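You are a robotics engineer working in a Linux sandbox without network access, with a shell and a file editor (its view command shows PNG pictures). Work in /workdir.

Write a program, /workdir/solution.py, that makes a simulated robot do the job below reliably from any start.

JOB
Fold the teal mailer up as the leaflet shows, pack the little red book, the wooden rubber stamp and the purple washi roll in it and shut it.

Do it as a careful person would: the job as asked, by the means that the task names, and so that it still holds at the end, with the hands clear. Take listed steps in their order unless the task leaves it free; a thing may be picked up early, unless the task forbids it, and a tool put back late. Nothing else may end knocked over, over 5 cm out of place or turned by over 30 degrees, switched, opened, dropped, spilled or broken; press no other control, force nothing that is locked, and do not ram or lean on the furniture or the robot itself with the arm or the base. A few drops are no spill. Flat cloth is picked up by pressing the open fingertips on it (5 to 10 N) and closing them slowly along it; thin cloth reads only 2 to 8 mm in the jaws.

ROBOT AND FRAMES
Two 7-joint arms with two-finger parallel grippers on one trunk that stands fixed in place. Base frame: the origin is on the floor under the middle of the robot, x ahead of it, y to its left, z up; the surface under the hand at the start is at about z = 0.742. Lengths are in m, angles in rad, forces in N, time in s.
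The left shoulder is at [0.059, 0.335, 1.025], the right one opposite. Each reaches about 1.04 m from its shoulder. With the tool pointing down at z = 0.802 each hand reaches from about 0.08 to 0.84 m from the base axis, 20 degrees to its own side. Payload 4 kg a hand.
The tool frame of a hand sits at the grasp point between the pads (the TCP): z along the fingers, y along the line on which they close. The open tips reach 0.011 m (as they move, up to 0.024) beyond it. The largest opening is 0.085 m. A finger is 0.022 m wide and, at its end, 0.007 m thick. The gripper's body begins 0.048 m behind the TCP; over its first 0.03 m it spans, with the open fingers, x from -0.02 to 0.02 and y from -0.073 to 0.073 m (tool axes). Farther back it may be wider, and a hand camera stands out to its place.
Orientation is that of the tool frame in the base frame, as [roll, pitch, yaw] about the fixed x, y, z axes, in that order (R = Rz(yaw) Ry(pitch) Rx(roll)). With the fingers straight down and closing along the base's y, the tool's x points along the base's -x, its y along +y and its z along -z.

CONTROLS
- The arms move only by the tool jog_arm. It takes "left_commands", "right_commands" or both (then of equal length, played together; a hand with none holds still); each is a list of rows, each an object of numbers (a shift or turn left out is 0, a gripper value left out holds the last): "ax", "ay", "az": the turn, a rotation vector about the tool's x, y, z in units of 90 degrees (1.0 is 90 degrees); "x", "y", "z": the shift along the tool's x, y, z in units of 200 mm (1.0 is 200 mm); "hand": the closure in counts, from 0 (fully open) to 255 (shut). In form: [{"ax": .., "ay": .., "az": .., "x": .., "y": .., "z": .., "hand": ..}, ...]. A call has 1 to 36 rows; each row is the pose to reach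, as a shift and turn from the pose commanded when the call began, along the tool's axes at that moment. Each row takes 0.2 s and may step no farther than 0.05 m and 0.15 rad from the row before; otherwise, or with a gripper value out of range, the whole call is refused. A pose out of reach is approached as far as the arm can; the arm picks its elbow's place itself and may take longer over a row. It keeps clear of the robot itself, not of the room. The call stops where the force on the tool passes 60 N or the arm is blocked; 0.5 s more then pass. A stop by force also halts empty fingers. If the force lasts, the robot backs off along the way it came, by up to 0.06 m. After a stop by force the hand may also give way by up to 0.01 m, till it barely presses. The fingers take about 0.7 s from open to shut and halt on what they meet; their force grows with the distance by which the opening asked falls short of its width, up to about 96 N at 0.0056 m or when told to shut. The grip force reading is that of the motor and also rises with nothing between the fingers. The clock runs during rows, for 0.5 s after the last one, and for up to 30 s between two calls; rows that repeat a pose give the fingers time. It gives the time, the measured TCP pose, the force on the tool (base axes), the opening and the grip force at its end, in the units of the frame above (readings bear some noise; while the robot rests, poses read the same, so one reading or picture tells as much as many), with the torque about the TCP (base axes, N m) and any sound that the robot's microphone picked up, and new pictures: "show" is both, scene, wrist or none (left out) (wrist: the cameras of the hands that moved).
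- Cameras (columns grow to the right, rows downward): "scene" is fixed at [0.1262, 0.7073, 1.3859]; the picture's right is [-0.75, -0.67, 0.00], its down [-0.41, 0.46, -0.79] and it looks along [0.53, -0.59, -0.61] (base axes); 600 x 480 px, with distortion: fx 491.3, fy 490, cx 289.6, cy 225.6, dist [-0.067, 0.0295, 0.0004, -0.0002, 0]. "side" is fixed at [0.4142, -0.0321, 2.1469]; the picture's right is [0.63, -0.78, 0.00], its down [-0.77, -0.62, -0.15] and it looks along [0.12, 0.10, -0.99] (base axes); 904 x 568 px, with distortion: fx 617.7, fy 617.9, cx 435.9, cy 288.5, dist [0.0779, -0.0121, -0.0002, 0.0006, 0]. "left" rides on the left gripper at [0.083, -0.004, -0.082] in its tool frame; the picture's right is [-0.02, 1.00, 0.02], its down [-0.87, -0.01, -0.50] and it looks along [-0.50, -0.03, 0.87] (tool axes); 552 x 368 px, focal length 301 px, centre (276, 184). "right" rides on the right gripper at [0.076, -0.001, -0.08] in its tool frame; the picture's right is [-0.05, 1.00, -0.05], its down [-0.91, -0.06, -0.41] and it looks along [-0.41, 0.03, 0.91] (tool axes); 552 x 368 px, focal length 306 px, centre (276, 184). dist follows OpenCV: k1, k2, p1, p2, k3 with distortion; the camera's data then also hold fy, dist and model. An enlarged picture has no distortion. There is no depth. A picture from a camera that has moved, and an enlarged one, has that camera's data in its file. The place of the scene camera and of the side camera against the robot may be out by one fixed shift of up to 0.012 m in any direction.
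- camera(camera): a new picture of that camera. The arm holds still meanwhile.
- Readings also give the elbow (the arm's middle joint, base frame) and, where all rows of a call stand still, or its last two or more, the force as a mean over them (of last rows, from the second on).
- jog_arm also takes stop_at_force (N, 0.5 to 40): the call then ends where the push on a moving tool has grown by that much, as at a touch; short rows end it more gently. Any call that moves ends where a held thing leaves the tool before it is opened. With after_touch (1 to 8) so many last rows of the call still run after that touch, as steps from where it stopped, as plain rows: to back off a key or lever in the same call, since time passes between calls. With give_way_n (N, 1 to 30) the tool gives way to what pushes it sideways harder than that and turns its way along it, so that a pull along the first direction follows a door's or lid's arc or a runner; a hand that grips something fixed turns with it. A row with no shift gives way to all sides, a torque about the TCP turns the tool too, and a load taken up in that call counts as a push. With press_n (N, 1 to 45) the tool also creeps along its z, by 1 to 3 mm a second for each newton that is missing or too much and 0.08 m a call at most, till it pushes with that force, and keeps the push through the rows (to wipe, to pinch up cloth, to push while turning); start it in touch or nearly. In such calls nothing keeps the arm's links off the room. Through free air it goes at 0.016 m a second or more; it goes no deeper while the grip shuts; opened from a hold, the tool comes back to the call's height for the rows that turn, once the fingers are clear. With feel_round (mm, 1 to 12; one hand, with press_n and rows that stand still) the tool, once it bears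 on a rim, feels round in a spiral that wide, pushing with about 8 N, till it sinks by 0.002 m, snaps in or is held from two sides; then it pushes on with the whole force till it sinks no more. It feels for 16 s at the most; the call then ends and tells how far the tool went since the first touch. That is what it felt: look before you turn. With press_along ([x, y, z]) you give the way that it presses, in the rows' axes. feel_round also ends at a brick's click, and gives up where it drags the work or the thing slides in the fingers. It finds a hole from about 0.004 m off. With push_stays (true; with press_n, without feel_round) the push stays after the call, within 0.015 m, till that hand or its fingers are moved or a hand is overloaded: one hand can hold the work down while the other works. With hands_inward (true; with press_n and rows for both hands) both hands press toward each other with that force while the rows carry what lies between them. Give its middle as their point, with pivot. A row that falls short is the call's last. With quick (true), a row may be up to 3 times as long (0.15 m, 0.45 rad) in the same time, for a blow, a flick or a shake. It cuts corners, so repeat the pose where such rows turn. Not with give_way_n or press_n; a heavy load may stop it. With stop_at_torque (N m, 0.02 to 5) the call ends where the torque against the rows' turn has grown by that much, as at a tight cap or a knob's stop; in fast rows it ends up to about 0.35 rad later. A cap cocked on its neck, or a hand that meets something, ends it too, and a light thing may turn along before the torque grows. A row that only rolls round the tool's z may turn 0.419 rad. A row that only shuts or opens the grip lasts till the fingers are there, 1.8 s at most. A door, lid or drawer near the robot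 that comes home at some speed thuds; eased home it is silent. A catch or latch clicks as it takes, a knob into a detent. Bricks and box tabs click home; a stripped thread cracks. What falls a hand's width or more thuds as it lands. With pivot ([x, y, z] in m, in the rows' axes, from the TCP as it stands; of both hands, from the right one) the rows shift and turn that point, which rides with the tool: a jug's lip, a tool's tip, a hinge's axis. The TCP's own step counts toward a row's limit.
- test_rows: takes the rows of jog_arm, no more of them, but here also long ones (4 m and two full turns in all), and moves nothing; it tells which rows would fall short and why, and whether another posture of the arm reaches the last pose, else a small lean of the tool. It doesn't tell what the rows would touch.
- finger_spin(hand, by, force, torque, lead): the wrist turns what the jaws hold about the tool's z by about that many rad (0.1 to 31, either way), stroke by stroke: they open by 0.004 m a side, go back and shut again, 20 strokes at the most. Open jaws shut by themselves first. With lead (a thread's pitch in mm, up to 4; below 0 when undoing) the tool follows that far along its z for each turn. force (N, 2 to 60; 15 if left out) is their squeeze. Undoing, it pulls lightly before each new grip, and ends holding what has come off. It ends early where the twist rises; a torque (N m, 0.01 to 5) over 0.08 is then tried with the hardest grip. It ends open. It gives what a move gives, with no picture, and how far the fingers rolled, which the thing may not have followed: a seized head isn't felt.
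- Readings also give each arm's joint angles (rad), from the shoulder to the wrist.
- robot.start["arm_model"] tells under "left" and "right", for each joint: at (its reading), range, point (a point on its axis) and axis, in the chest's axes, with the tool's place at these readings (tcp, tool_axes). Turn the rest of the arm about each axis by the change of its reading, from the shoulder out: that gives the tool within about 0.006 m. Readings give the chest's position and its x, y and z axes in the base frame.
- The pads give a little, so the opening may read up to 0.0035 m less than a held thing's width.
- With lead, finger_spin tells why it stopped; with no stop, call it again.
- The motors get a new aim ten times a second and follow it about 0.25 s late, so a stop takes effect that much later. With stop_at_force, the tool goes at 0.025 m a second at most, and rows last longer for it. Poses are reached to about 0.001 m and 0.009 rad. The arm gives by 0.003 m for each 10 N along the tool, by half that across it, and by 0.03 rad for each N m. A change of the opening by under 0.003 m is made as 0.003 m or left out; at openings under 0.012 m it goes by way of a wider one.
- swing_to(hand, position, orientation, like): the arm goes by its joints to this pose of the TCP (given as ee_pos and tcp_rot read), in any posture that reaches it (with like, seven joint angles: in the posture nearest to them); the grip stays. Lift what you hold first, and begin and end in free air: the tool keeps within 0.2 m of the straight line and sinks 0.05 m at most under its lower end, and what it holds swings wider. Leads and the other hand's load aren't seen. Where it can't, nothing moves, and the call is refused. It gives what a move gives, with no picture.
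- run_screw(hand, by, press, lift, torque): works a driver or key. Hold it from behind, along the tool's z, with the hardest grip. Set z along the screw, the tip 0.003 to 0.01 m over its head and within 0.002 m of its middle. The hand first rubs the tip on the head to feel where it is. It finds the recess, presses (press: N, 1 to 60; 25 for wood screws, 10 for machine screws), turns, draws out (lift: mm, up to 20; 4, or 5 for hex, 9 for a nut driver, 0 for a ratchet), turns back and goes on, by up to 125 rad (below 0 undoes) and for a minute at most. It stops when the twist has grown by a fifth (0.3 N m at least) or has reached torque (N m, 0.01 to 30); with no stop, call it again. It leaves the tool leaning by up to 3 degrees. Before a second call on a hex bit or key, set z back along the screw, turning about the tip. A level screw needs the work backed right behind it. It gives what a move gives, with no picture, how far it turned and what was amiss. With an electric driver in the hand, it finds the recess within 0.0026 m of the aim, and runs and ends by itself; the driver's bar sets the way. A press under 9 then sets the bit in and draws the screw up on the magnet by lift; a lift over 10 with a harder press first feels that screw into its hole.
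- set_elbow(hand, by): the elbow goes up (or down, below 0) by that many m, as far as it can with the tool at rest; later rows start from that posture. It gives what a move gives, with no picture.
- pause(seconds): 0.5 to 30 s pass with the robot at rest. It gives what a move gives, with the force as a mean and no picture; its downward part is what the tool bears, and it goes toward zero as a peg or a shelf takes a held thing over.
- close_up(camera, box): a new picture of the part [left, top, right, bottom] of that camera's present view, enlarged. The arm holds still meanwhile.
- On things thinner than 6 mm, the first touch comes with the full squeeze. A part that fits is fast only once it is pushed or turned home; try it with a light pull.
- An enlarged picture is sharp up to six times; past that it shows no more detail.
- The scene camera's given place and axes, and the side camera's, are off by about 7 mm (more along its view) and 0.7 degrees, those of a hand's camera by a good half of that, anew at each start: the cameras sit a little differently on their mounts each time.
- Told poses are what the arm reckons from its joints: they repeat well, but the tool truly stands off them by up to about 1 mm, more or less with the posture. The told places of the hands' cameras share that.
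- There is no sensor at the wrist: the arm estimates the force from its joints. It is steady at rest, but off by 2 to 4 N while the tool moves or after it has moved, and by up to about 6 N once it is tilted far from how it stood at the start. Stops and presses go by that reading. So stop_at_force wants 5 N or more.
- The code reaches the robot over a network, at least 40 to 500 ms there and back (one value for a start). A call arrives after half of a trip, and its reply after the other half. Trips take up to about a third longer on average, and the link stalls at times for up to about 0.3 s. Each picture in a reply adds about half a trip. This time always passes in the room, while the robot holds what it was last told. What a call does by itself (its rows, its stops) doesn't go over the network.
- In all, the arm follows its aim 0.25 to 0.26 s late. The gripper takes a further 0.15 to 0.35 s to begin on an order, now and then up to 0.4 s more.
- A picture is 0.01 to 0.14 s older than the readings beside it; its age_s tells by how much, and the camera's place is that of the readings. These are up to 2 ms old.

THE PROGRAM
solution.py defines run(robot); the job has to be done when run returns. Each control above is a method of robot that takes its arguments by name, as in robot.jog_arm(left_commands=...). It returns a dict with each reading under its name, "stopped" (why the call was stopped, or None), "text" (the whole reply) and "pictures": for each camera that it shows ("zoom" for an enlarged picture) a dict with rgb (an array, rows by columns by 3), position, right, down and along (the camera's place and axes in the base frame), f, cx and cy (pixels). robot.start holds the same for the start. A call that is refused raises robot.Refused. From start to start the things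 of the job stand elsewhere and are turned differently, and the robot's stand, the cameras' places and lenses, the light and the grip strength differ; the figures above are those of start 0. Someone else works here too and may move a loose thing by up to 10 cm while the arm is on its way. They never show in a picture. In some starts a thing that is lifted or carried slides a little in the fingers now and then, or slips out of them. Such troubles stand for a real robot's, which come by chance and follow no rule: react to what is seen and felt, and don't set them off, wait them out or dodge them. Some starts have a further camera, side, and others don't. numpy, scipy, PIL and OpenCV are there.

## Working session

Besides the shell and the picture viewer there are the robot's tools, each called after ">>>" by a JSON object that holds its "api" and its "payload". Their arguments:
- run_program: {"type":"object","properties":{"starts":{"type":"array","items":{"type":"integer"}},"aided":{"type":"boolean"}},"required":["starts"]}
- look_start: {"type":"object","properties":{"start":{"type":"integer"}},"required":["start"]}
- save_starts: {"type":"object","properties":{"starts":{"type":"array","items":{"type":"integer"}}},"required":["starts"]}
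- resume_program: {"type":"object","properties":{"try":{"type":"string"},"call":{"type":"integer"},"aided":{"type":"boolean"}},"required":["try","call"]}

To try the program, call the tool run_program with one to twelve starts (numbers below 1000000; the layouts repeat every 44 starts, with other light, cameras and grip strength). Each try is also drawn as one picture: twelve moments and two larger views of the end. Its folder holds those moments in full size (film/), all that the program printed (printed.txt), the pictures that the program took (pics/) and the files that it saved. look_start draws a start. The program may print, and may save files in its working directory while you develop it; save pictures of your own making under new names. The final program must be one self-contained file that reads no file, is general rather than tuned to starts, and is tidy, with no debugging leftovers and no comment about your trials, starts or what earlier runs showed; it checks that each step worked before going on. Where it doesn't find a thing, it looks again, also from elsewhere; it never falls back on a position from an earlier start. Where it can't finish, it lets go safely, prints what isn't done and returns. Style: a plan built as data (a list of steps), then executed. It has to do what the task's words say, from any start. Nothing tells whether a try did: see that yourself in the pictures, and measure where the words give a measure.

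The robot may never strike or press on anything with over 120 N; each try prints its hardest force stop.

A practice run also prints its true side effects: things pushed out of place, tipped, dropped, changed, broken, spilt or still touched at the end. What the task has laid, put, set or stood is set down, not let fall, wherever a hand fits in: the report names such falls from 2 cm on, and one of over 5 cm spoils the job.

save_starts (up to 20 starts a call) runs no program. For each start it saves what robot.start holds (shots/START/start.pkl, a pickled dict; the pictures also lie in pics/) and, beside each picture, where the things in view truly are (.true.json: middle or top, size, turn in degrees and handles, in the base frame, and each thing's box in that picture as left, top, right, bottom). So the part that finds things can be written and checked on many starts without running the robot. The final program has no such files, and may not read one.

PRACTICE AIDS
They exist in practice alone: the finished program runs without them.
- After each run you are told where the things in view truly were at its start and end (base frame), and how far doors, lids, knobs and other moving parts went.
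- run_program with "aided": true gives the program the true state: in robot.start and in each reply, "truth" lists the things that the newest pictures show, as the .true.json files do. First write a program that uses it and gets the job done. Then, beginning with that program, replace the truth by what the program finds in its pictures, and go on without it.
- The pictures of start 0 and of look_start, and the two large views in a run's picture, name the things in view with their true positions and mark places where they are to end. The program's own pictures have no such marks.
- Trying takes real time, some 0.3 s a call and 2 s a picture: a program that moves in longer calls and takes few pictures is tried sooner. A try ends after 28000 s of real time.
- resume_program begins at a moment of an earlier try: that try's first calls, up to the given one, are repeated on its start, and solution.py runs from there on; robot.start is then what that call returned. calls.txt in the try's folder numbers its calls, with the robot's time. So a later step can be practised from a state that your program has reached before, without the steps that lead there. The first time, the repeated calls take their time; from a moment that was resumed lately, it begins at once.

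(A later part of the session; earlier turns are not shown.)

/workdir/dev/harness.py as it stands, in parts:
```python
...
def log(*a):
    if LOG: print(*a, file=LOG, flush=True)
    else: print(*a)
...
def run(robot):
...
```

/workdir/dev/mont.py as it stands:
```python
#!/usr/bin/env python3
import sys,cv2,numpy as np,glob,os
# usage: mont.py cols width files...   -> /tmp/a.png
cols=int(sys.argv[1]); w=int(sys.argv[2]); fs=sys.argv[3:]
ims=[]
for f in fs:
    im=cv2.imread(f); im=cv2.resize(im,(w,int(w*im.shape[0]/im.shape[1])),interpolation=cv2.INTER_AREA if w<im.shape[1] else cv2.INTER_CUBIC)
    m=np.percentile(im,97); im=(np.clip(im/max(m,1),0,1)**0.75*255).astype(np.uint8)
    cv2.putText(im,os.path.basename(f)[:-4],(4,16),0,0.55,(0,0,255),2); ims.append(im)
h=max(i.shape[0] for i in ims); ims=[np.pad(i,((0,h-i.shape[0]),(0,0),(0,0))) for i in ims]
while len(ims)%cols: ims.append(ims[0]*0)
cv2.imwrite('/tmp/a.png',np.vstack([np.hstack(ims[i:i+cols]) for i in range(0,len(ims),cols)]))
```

```bash
cd /workdir && cat > dev/s <<'E'
#!/bin/bash
# dev/s RUN START first [last] : log of these steps
d=$(ls -d /workdir/runs/$(printf %03d $1)_start$2); echo "# $d" | sed 's/.workdir.runs.//'
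awk -v a=$3 -v b=${4:-$3} '/^== /{p=($2>=a && $2<=b)} p' $d/log.txt | sed 's/ z-\?0 tilt 0//; s/   LOOK moved/ LOOK/; s/\([ (]\)-0\([ )]\)/\10\2/g' | cut -c1-170
E
chmod +x dev/s; dev/s 29 16 11 12; dev/s 29 16 14 15;  dev/s 29 17 12; dev/s 29 2 12; dev/s 29 10 12; dev/s 29 17 15
```

```text
# 029_start16
== 11 raise the right outer wall
163 324s travel_round R(-20.2 -267.1 30.6) e(-0.1 -0.3 -0.6) F(0 0 2) w0.0
166 LOOK(0.2 0.4 0.3) back=87
167 329s raise_side L(-59.8 48.3 52.0) e(-0.2 0.3 0.6) F(-1 0 -1) w2.7 g88 R(-20.1 -241.5 5.6) e(-0.1 0.3 -0.6) F(0 -1 0) w0.0
170 LOOK(0.2 2.0 0.3) z12 tilt 6 lo=5
171 332s raise_side L(-59.7 42.3 44.4) e(-0.2 0.5 3.3) F(0 1 3) w2.7 g88
172 337s raise_side lF(0 0 9) R(-19.9 -139.7 120.3) e(0.1 0.4 -0.4) F(-1 -3 0) w75.2
175 LOOK(0.7 0.7 0.5) lo=0 ro=86 rt=6 ri=5
== 12 roll the right inner wall in
176 343s roll_side R(-19.9 -66.0 67.9) e(-0.8 0.0 -0.1) F(0 0 2) w71.8
177 348s roll_side lF(1 -1 10) R(-20.3 -83.9 21.3) e(-0.2 -0.3 0.2) F(2 0 0) w37.6
180 LOOK(-0.3 0.7 -0.2) rfe=93 rbe=91 ro=90 rt=99 ri=57
181 354s roll_side R(-20.5 -94.6 20.3) e(-0.4 0.6 1.4) F(0 -1 5) w9.5 g12
184 LOOK(-0.6 0.3 0.2) rfe=90 rbe=90 rt=78 ri=102
185 358s roll_side lF(0 2 12) R(-20.6 -95.0 19.6) e(-0.6 0.3 -0.5) F(0 0 -1) w35.0
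   ! heard: click, click
186 361s roll_side lF(-1 0 8) R(-5.2 -92.3 93.4) e(-0.3 -0.2 -0.7) F(0 -0 0) w0.0
189 LOOK(0.1 -1.0 0.0) rt=80 ri=99
190 365s roll_side R(-4.4 -88.9 77.7) e(0.5 3.0 7.6) F(0 1 10) w0.0
193 LOOK(0.0 0.0 0.0) rt=87 ri=92
194 370s roll_side R(-40.5 -240.2 120.2) e(-0.6 -0.3 0.2) F(-1 1 -1) w0.0
197 LOOK(-0.1 0.0 -0.0) 
# 029_start16
== 14 raise the left outer wall
205 392s travel_round L(-20.0 267.0 30.9) e(0.0 0.1 -0.2) F(0 0 1) w0.0
208 LOOK(-0.2 -0.2 0.0) 
209 396s raise_side L(-21.0 242.3 6.4) e(-1.0 0.4 0.3) F(-1 0 0) w0.0 R(-61.4 -49.4 51.0) e(-0.2 -0.6 -0.3) F(1 2 -2) w2.7 g88
212 LOOK(-1.9 -2.3 0.2) z12 tilt 6 
213 400s raise_side R(-60.6 -41.9 44.8) e(0.5 0.8 3.8) F(2 0 4) w2.7 g87
214 405s raise_side L(-20.8 140.0 121.1) e(-0.9 -0.0 0.4) F(0 1 0) w75.2
217 LOOK(-0.7 0.3 0.1) lo=86 lt=6 li=5
== 15 roll the left inner wall in
218 410s roll_side L(-20.4 66.6 68.9) e(-1.1 0.4 0.7) F(1 -1 1) w72.6
219 416s roll_side L(-21.0 83.8 22.1) e(-0.8 0.2 1.0) F(0 -0 0) w38.0
222 LOOK(0.0 -1.1 -0.2) lfe=94 lbe=93 lo=90 lt=99 li=55
223 421s roll_side L(-20.3 95.7 20.8) e(-0.3 0.4 1.9) F(-2 0 6) w9.1 g49
226 LOOK(0.8 0.4 0.1) lfe=90 lbe=90 lt=75 li=105
227 426s roll_side L(-21.1 95.1 22.1) e(-0.2 0.1 1.9) F(-1 0 -1) w35.3
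228 428s roll_side L(-5.2 92.1 94.5) e(-0.2 0.1 0.4) F(0 0 -0) w0.0 rF(0 -0 9)
231 LOOK(-0.8 1.2 -0.0) lt=80 li=99
232 433s roll_side L(-4.2 89.8 76.8) e(0.7 -2.1 6.7) F(-1 -3 13) w0.0
   ! heard: click, click
235 LOOK(0.0 0.3 0.0) lt=91 li=89
236 438s roll_side L(-39.8 241.0 120.2) e(0.2 1.1 0.2) F(0 -1 -1) w0.0
239 LOOK(0.1 -0.6 -0.0) back=89
# 029_start17
== 12 roll the right inner wall in
173 320s roll_side lF(0 0 13) R(-19.3 -65.7 68.2) e(-0.0 0.4 0.0) F(0 0 2) w72.4
174 325s roll_side lF(2 -4 10) R(-19.6 -84.9 22.8) e(0.5 -1.2 1.9) F(-2 -3 4) w36.0 g3
177 LOOK(-0.2 0.0 -0.4) rfe=93 ro=90 rt=99 ri=57
178 330s roll_side lF(2 -3 10) R(-19.9 -90.0 22.1) e(0.2 4.4 3.0) F(0 4 4) w20.3 g73
181 LOOK(-0.2 0.0 -0.0) rfe=90 rbe=90 rt=81 ri=88
182 334s roll_side lF(1 -2 11) R(-19.7 -90.2 23.0) e(0.4 4.3 2.8) F(-1 1 0) w35.6
183 336s roll_side lF(2 -2 10) R(-4.9 -92.3 94.3) e(0.1 -0.2 0.2) F(-1 2 1) w0.0
186 LOOK(0.2 0.1 0.1) rt=77 ri=93
187 340s roll_side lF(2 -4 9) R(-4.0 -90.4 78.1) e(1.0 1.6 8.0) F(-3 1 10) w0.0
190 LOOK(0.4 -0.3 0.1) 
191 345s roll_side lF(3 -4 8) R(-40.2 -239.4 120.4) e(-0.1 0.5 0.4) F(0 0 -0) w0.0
194 LOOK(-0.4 -0.2 0.1) 
# 029_start2
== 12 roll the right inner wall in
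176 327s roll_side lF(-1 -2 9) R(-18.8 -66.2 68.2) e(0.4 -0.1 0.1) F(1 1 2) w72.4
177 332s roll_side lF(-1 -4 10) R(-19.4 -84.5 23.2) e(0.7 -0.7 2.2) F(0 1 5) w37.6
180 LOOK(0.1 -0.4 -0.2) rfe=94 ro=90 rt=99 ri=55
181 337s roll_side lF(-2 -4 9) R(-20.1 -93.8 20.6) e(-0.1 0.9 1.7) F(3 4 3) w12.8 g16
184 LOOK(-0.4 -0.1 -0.1) rfe=90 rbe=90 rt=70 ri=107
185 341s roll_side lF(-1 -3 8) R(-19.4 -93.7 22.0) e(0.2 1.0 1.8) F(2 2 0) w34.8
186 344s roll_side lF(0 -3 8) R(-4.6 -92.6 94.3) e(0.3 -0.6 0.1) F(0 1 0) w0.0
189 LOOK(0.8 0.2 0.2) ri=109
190 348s roll_side lF(-1 -3 9) R(-4.7 -91.4 79.9) e(0.2 0.6 9.7) F(-4 -1 13) w0.0
193 LOOK(0.0 0.3 0.1) 
194 352s roll_side lF(-1 -3 9) R(-39.9 -239.8 121.0) e(-0.0 0.1 1.0) F(3 1 -1) w0.0
197 LOOK(-0.0 -0.3 -0.1) 
# 029_start10
== 12 roll the right inner wall in
181 333s roll_side lF(-1 -3 13) R(-19.0 -66.7 68.4) e(0.2 -0.6 0.3) F(0 -1 2) w72.4
182 338s roll_side lF(-3 -1 14) R(-20.3 -84.2 21.4) e(-0.3 -0.6 0.5) F(-1 -1 3) w36.7
185 LOOK(-0.5 0.5 -0.2) rfe=93 ro=90 rt=99 ri=57
186 343s roll_side lF(-3 0 12) R(-19.6 -94.5 21.5) e(0.4 0.7 2.6) F(0 1 6) w9.2 g20
189 LOOK(-0.1 0.6 0.1) rfe=90 rbe=90 rt=70 ri=110
190 348s roll_side lF(-2 -4 15) R(-20.3 -95.2 22.8) e(-0.1 0.8 2.6) F(-1 0 1) w35.3
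191 350s roll_side lF(-2 -4 15) R(-4.5 -92.7 94.0) e(0.5 -0.7 -0.2) F(-1 0 0) w0.0
194 LOOK(0.3 -1.4 -0.1) rt=78 ri=101
195 354s roll_side lF(-1 -1 12) R(-4.6 -90.5 78.9) e(0.2 1.4 8.7) F(-2 0 13) w0.0
   ! heard: click, click
198 LOOK(0.1 0.5 0.1) rt=81 ri=99
199 359s roll_side lF(0 -3 14) R(-39.6 -240.4 120.2) e(0.4 -0.3 0.2) F(-1 0 0) w0.0
202 LOOK(0.1 -0.3 0.1) 
# 029_start17
== 15 roll the left inner wall in
215 383s roll_side L(-20.2 66.5 68.6) e(-1.0 0.3 0.3) F(1 -1 2) w72.7
216 389s roll_side L(-20.8 83.8 21.2) e(-0.7 0.2 0.0) F(1 -1 2) w38.3 rF(-1 0 9)
219 LOOK(-0.3 -0.4 0.3) lfe=92 lbe=93 lo=90 lt=99 li=56 rt=68 ri=65
220 394s roll_side L(-20.7 92.0 21.1) e(-0.7 -2.4 2.0) F(0 -5 -1) w20.0 g64
223 LOOK(-1.3 2.2 -0.2) lfe=90 lbe=90 lt=80 li=90
224 398s roll_side L(-19.9 90.4 22.4) e(-0.7 -1.8 2.2) F(1 0 0) w35.6
225 400s roll_side L(-5.2 92.3 94.6) e(-0.1 0.4 0.5) F(-1 0 -1) w0.0
228 LOOK(1.5 -2.6 -0.1) lt=76 li=96
229 404s roll_side L(-5.5 92.3 79.2) e(-0.6 0.3 9.1) F(-4 3 21) w0.0
232 LOOK(-0.0 -0.2 0.0) li=94
233 408s roll_side L(-39.9 240.4 120.1) e(0.0 0.5 0.1) F(1 -1 -1) w0.0
236 LOOK(-0.0 -0.3 -0.1) 
```

View /workdir/runs/029_start16/film.png

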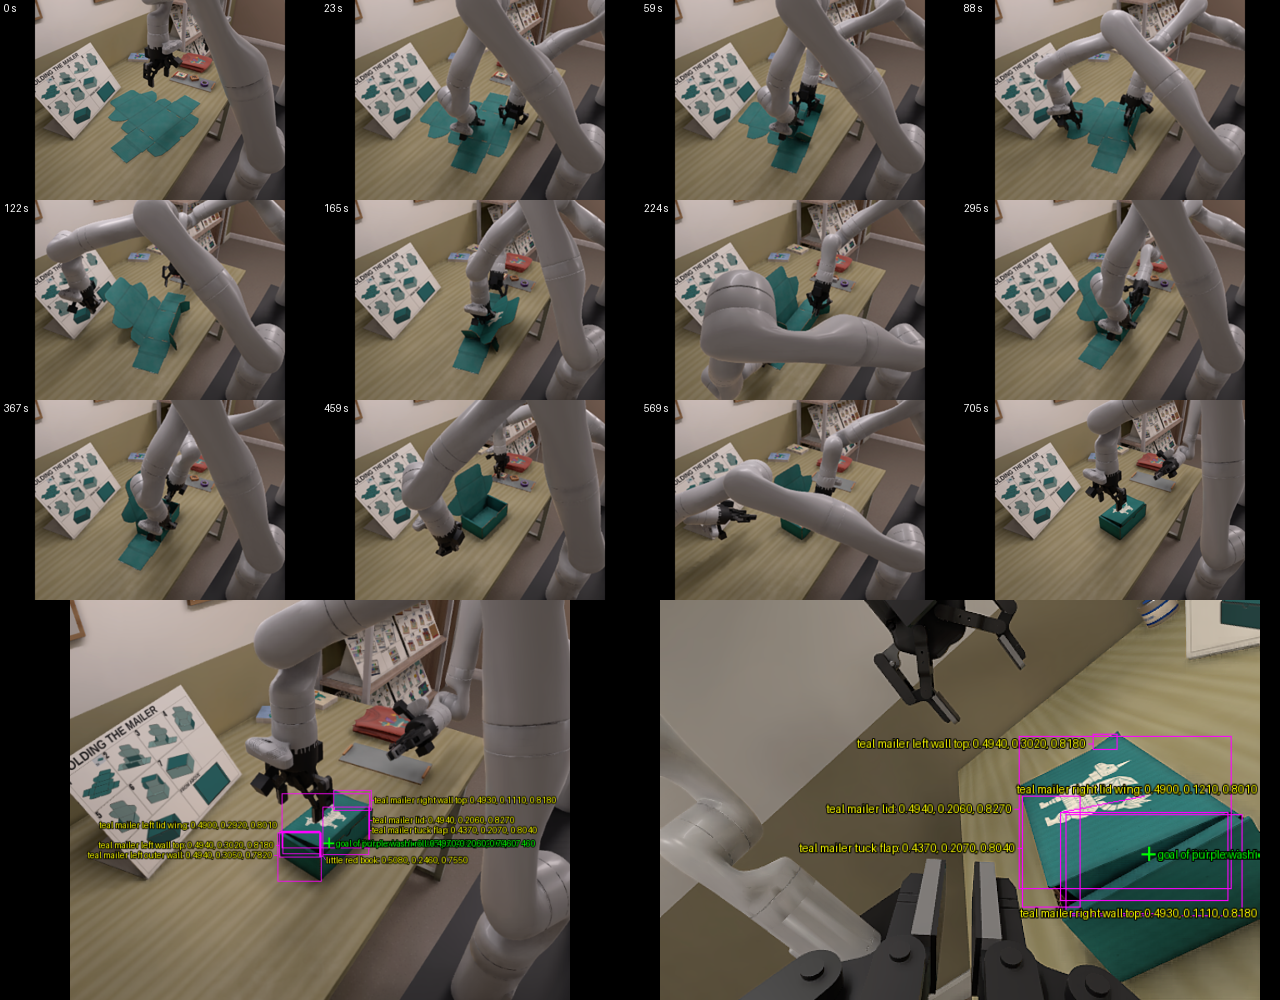

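```bash
cd /workdir && cat > dev/at <<'E'
#!/usr/bin/env python3
# dev/at RUN:START:CALL[:cam,cam] ... [cols w] : pictures of the look that ended at this call -> /tmp/a.png
import sys,glob,os,re,subprocess
fs=[]; opt=[a for a in sys.argv[1:] if ':' not in a] or ['3','520']
for a in sys.argv[1:]:
    if ':' not in a: continue
    p=a.split(':'); d=f'/workdir/runs/{int(p[0]):03d}_start{p[1]}'; c=int(p[2]); cams=p[3].split(',') if len(p)>3 else None
    calls=[l for l in open(d+'/calls.txt') if re.match(r'\s*\d+',l)]
    ispic=[('camera' in l or 'close_up' in l) for l in calls]; n=sum(ispic[:c]); k=0
    while ispic[c-1-k]: k+=1
    pics=[f for f in sorted(glob.glob(d+'/pics/*.png')) if not os.path.basename(f).startswith('000')]
    fs+=[f for f in pics[n-k:n] if not cams or any(x in os.path.basename(f) for x in cams)]
print(*[os.path.basename(f) for f in fs]); subprocess.run(['/workdir/dev/mont.py',*opt,*fs])
E
chmod +x dev/at; head -5 runs/029_start17/calls.txt | cut -c1-150; ls runs/029_start17/pics | head -12; dev/at 29:17:181:left,right 29:2:189:left 29:2:193:left 29:16:184:left 29:16:193:left
```

```text
1 8.7 s swing_to
2 15.1 s jog_arm
3 21.6 s jog_arm
4 21.9 s close_up
5 22.4 s camera
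000_left.json
000_left.png
000_right.json
000_right.png
000_scene.json
000_scene.png
000_side.json
000_side.png
007_zoom.json
007_zoom.png
008_left.json
008_left.png
211_left.png 212_right.png 221_left.png 225_left.png 215_left.png 224_left.png
```

View /tmp/a.png

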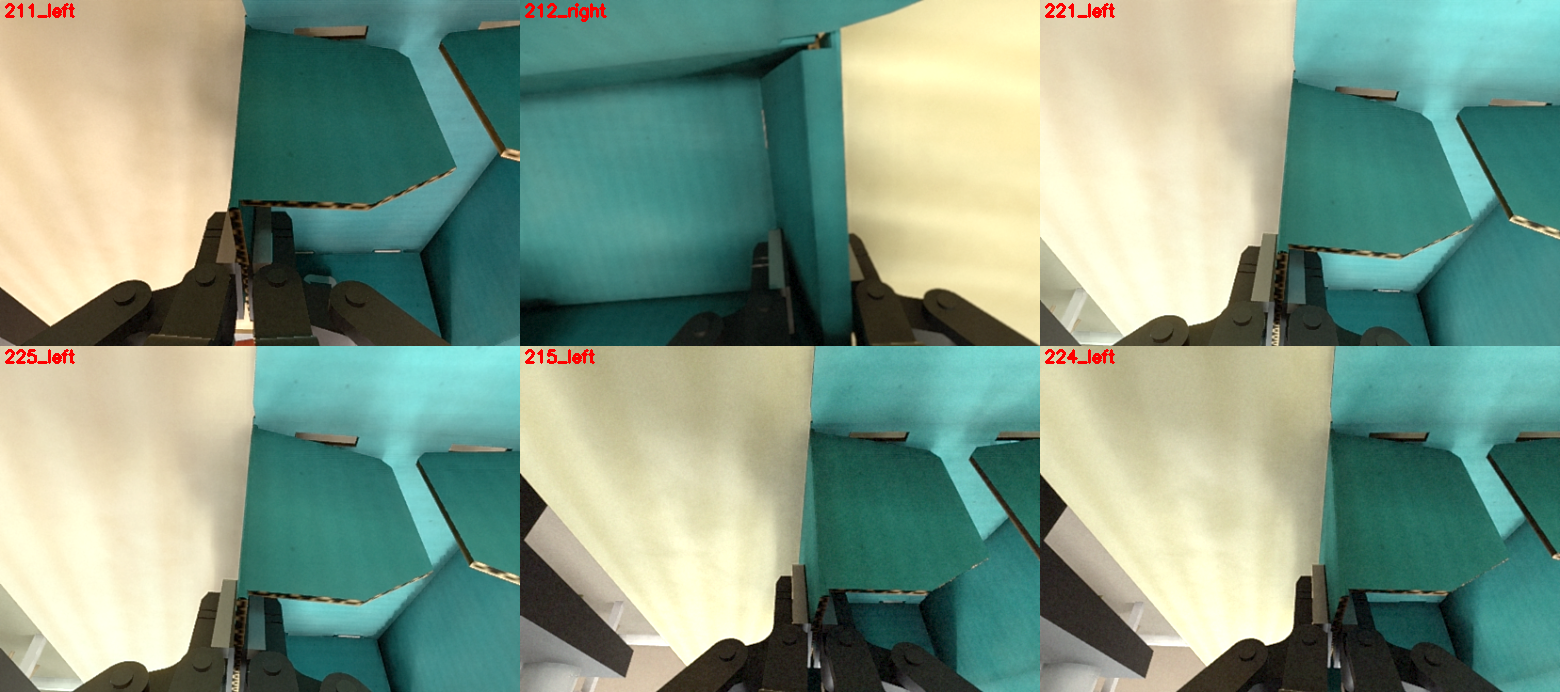

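```bash
cd /workdir && dev/s 29 16 16 21 | grep -E "LOOK|==|!"; dev/s 29 16 22 27; dev/s 29 10 15 26 | grep -E "LOOK|!" ; dev/s 29 10 27
```

```text
== 16 draw the box to the tray
244 LOOK(-0.9 -0.5 0.4) 
== 17 let go of the front wall
== 18 pack the book
252 LOOK(-0.2 -0.5 -0.1)  book(158 -367 115 8)
   ! stopped in row 4 (right hand): the force on the tool changed by as much as was asked
258 LOOK(-0.0 -0.0 -0.1)  book(3 12 12 0)
266 LOOK(0.1 2.5 0.2)  book(4 51 12 -1)
== 19 pack the stamp
272 LOOK(0.0 0.0 0.0)  stamp(76 -395 115 50)
278 LOOK(0.1 -0.2 0.0)  stamp(-20 -19 12 0)
282 LOOK(-0.1 0.1 0.1) 
== 20 pack the washi roll
288 LOOK(-0.1 0.1 -0.1)  roll(-4 -379 115 -76)
   ! stopped in row 4 (right hand): the force on the tool changed by as much as was asked
294 LOOK(0.1 -0.2 0.0)  roll(27 -19 12 -5)
298 LOOK(-0.1 0.1 0.1) 
== 21 take hold of the front wall
305 LOOK(0.0 1.0 0.1)  roll(28 -18 12 -6)
# 029_start16
== 22 fold the left wing in
306 570s fold_wing L(132.6 196.2 115.8) e(-1.4 -0.2 -0.1) F(-1 -1 0) w63.8
309 LOOK(0.1 -0.9 -0.2)  book(5 54 12 -1) stamp(-18 -16 12 1) roll(29 -15 12 -5)
310 579s fold_wing L(64.2 59.1 130.0) e(-0.7 0.9 -0.5) F(0 2 0) w15.2
311 583s fold_wing L(64.1 58.3 130.6) e(-0.8 0.1 0.1) F(0 2 -1) w15.2
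314 LOOK(0.1 -0.4 -0.1) lw=160 book(6 57 12 -1) stamp(-18 -14 12 1)
315 588s fold_wing L(40.4 179.5 136.0) e(-1.3 1.0 0.3) F(-1 -1 -1) w65.0 rF(0 0 8)
318 LOOK(-0.1 1.1 0.1) lw=94 book(6 59 12 0) stamp(-17 -11 12 2) roll(31 -14 12 -4)
== 23 let go of the front wall
319 593s leave_front_wall R(-59.7 -22.2 44.6) e(0.1 -0.1 0.1) F(0 1 -2) w30.0
320 596s leave_front_wall R(-130.6 -193.0 134.4) e(-0.8 -1.0 -0.1) F(0 2 0) w30.0
== 24 take hold of the front wall
321 599s hold_front_wall L(-60.0 21.8 44.4) e(-0.3 0.8 -0.6) F(0 -0 -1) w44.1
322 604s hold_front_wall L(-60.2 21.3 44.7) e(-0.4 0.3 -0.2) F(0 -0 -2) w2.7 g88
323 606s hold_front_wall L(-59.4 21.4 44.8) e(0.3 0.5 3.9) F(-1 -2 4) w2.7 g88
326 LOOK(0.1 -0.6 -0.1)  book(6 61 12 0) stamp(-15 -12 12 2)
== 25 fold the right wing in
327 610s fold_wing lF(-1 1 10) R(131.8 -197.5 116.4) e(-1.1 -1.0 -0.4) F(0 -1 1) w64.2
330 LOOK(-0.1 0.0 0.2)  book(8 59 12 -1) stamp(-15 -22 12 0) roll(32 -23 12 -8)
331 620s fold_wing lF(-1 3 9) R(63.4 -58.0 131.4) e(-0.4 0.2 0.7) F(0 -0 1) w16.3
332 623s fold_wing lF(0 2 12) R(63.5 -58.2 131.5) e(-0.4 -0.0 0.8) F(0 1 1) w16.0
335 LOOK(-0.1 0.3 0.4) rw=158 book(10 53 12 -1) stamp(-17 -52 12 -4) roll(31 -48 12 -11)
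336 629s fold_wing lF(-2 -1 14) R(39.8 -177.8 135.1) e(-0.6 0.4 -0.2) F(1 0 0) w63.8
339 LOOK(0.1 -0.5 -0.4) rw=93 book(13 48 12 -3) stamp(-18 -63 12 -6) roll(30 -57 12 -13)
== 26 fold the tuck flap in
340 634s fold_flap R(90.4 -109.4 232.3) e(-0.2 -1.2 -0.2) F(2 0 1) w61.2
343 LOOK(-0.0 -0.2 0.0)  book(14 44 12 -4) stamp(-20 -68 12 -1) roll(29 -67 12 -15)
344 642s fold_flap lF(-1 1 10) R(90.6 -58.7 233.1) e(0.5 -0.7 0.6) F(0 -2 8) w2.7 g87 T(-2.7 -0.1 0.3)
345 646s fold_flap lF(-1 2 9) R(34.8 -59.2 193.2) e(-0.6 -1.2 0.3) F(-1 -1 5) w2.7 g87
348 LOOK(0.0 0.5 -0.0) lid=-10 flap=94 book(16 39 12 -4)
== 27 shut the lid
349 651s leave_front_wall L(-60.0 22.9 43.8) e(-0.4 0.9 -0.7) F(-1 -1 -2) w30.0
350 654s leave_front_wall L(-130.5 192.6 133.9) e(-1.0 0.7 -0.6) F(-1 0 0) w30.0
351 660s shut_lid R(-51.8 -58.5 122.6) e(-0.3 -0.6 -0.1) F(1 -1 4) w2.7 g87
354 LOOK(2.9 0.8 -0.4) back=91 lid=43
355 665s shut_lid L(-14.8 10.3 140.7) e(-0.7 0.3 -0.8) F(-1 1 -1) w71.1
356 666s shut_lid L(-15.1 10.3 121.4) e(-1.0 0.3 -0.1) F(1 1 2) w71.1
357 669s shut_lid R(-54.7 -58.8 122.7) e(-0.7 0.2 0.1) F(1 0 2) w9.9
358 672s shut_lid R(-53.9 -169.3 182.6) e(0.1 -0.3 0.0) F(-1 2 0) w9.9
361 LOOK(0.2 1.1 0.0) flap=90 stamp(-21 -69 12 0) roll(28 -67 12 -15)
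362 676s shut_lid L(-9.5 10.2 119.3) e(-0.9 0.2 1.2) F(-1 3 4) w59.3 g3
365 LOOK(0.9 1.0 0.2) flap=109 book(14 38 12 -3)
366 682s shut_lid L(-18.4 10.7 104.3) e(3.1 0.8 13.3) F(-1 1 3) w58.9 g2 J(0.7 0.5 0.5 2.0 -0.4 0.6 -1.5)
   ! stopped in row 12 (left hand): the held thing left the tool
367 683s shut_lid L(-19.0 9.7 92.6) e(0.8 -0.3 1.3) F(-1 1 4) w58.9
370 LOOK(5.1 0.2 -0.4) lid=67 flap=105 book(13 40 12 -3) stamp(-22 -68 12 0) roll(28 -67 12 -15)
371 688s shut_lid L(-27.3 9.5 90.2) e(1.7 -0.4 0.6) F(0 -1 2) w80.2
374 LOOK(7.0 1.0 0.0) lid=64 book(14 40 12 -3) stamp(-23 -68 12 0) roll(27 -67 12 -15)
375 698s shut_lid L(-32.5 9.1 74.8) e(3.1 -0.8 3.6) F(2 0 9) w81.3 g5
378 LOOK(-9.9 0.5 -0.4) lid=80 flap=99 book(15 40 12 -4) stamp(-24 -69 12 -1) roll(27 -67 12 -15)
379 703s shut_lid L(-25.1 109.9 190.5) e(0.7 0.7 -0.3) F(0 0 -2) w80.2
382 LOOK(-1.9 -0.1 0.1)  book(15 40 12 -3) roll(27 -66 12 -15)
228 LOOK(-0.7 0.2 0.2) lfe=94 lbe=94 lo=90 lt=99 li=56
232 LOOK(0.2 1.0 0.0) lfe=90 lbe=90 lt=70 li=110
237 LOOK(0.2 -0.1 -0.2) lt=78 li=101
   ! heard: click, click
241 LOOK(0.9 -1.0 -0.2) lt=87 li=93
245 LOOK(-0.3 0.8 0.2) lt=90?
250 LOOK(0.0 -0.2 0.0) 
258 LOOK(-1.0 -0.7 -0.0) lt=87 book(128 -275 114 22)
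   ! stopped in row 4 (right hand): the force on the tool changed by as much as was asked
264 LOOK(0.0 -0.1 0.0)  book(4 12 10 0)
272 LOOK(0.0 1.9 0.0)  book(2 44 10 0)
278 LOOK(-0.0 -0.3 -0.0)  stamp(51 -282 115 -66)
   ! stopped in row 4 (right hand): the force on the tool changed by as much as was asked
284 LOOK(0.0 0.4 -0.0)  stamp(-22 -21 11 0)
288 LOOK(0.0 -0.1 0.0) 
294 LOOK(0.0 0.0 0.0)  roll(-59 -254 110 -7)
   ! stopped in row 4 (right hand): the force on the tool changed by as much as was asked
300 LOOK(1.0 0.1 -0.0)  roll(27 -17 11 63)
304 LOOK(-0.0 0.1 -0.0) 
311 LOOK(-0.0 0.8 0.0)  book(2 45 10 0)
315 LOOK(0.0 0.1 -0.0) 
320 LOOK(-0.1 -0.8 -0.5) lw=157 stamp(-24 -23 11 -1) roll(26 -20 11 62)
324 LOOK(-0.9 0.8 0.5) lw=92 book(3 47 10 0) roll(27 -19 11 63)
332 LOOK(3.0 0.7 0.6)  book(3 50 10 0) stamp(-23 -21 11 -1) roll(27 -18 11 63)
336 LOOK(0.0 0.0 0.0)  book(3 54 10 1) stamp(-22 -19 12 0) roll(27 -15 11 63)
341 LOOK(-0.1 1.3 0.4) z1 tilt 0 rw=159 book(3 58 10 2) stamp(-21 -18 12 1) roll(28 -13 12 64)
345 LOOK(0.1 -1.3 -0.4) rw=93 book(2 61 10 1) stamp(-21 -14 11 1) roll(29 -10 11 64)
349 LOOK(-1.0 0.0 -0.0)  stamp(-19 -12 11 1) roll(30 -7 11 65)
354 LOOK(1.1 0.2 0.2) flap=92 stamp(-19 -10 11 2) roll(30 -4 11 66)
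# 029_start10
== 27 shut the lid
355 614s leave_front_wall L(-61.7 22.1 42.9) e(0.8 0.8 -1.6) F(0 -2 0) w30.1
356 617s leave_front_wall L(-132.6 191.7 134.0) e(-0.1 0.5 -0.5) F(-1 -2 1) w30.1
357 622s shut_lid R(-52.0 -57.9 123.2) e(-0.3 0.0 0.6) F(0 -1 1) w2.9 g49
360 LOOK(2.9 0.1 0.2) z1 tilt 1 lid=42 book(0 62 11 0) roll(29 -4 12 66)
361 626s shut_lid L(-12.4 10.1 139.9) e(1.7 0.0 -1.5) F(0 -1 0) w70.7
362 628s shut_lid L(-12.9 10.9 121.8) e(1.2 0.8 0.2) F(0 -1 6) w71.3
363 630s shut_lid R(-55.1 -57.6 123.0) e(-0.2 0.0 0.5) F(-2 -1 0) w10.1
364 634s shut_lid R(-54.9 -167.5 183.9) e(0.0 0.1 1.4) F(-1 2 -1) w10.1
367 LOOK(4.9 0.1 -0.0) lid=46 flap=86 book(0 62 10 0) stamp(-21 -10 11 2) roll(29 -4 11 66)
368 637s shut_lid L(-6.3 10.4 118.2) e(2.1 0.3 0.5) F(-2 -1 8) w58.0 g5
371 LOOK(11.0 -0.2 0.0) lid=49 flap=100 book(0 62 10 0) stamp(-20 -10 11 2) roll(30 -4 11 66)
372 642s shut_lid L(-17.7 10.9 95.3) e(3.6 0.8 4.0) F(-1 -2 2) w60.5 J(0.3 0.5 0.0 1.9 0.1 0.6 -2.0)
   ! stopped in row 13 (left hand): the held thing left the tool
373 643s shut_lid L(-19.9 10.0 92.1) e(0.1 0.0 0.7) F(-1 -2 2) w59.6 J(0.3 0.4 0.0 2.0 0.1 0.5 -2.0)
   ! stopped in row 3 (left hand): the held thing left the tool
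374 644s shut_lid L(-20.2 10.0 92.0) e(-0.2 0.0 0.6) F(-1 -2 3) w59.6
377 LOOK(22.1 -0.2 0.2) lid=72 flap=68 book(-3 62 10 0) stamp(-23 -8 11 3) roll(28 1 11 66)
378 648s shut_lid L(-30.1 10.2 89.8) e(-0.0 0.2 0.5) F(-2 -1 4) w80.8
381 LOOK(21.9 -1.0 -0.2) flap=58 book(-3 61 10 0) stamp(-24 -9 11 3) roll(28 2 11 66)
382 657s shut_lid L(-35.0 10.2 73.5) e(1.1 0.2 2.3) F(1 -1 7) w82.1 g3
385 LOOK(1.1 -1.0 -0.2) lid=82 book(-2 62 10 0) stamp(-23 -9 11 3) roll(30 3 11 66)
386 662s shut_lid L(-37.9 111.6 190.8) e(-0.6 0.7 0.2) F(0 -0 1) w80.5
389 LOOK(1.0 9.0 -3.8) lid=51 book(-3 62 10 0) stamp(-23 -8 11 4) roll(30 4 11 66)
```

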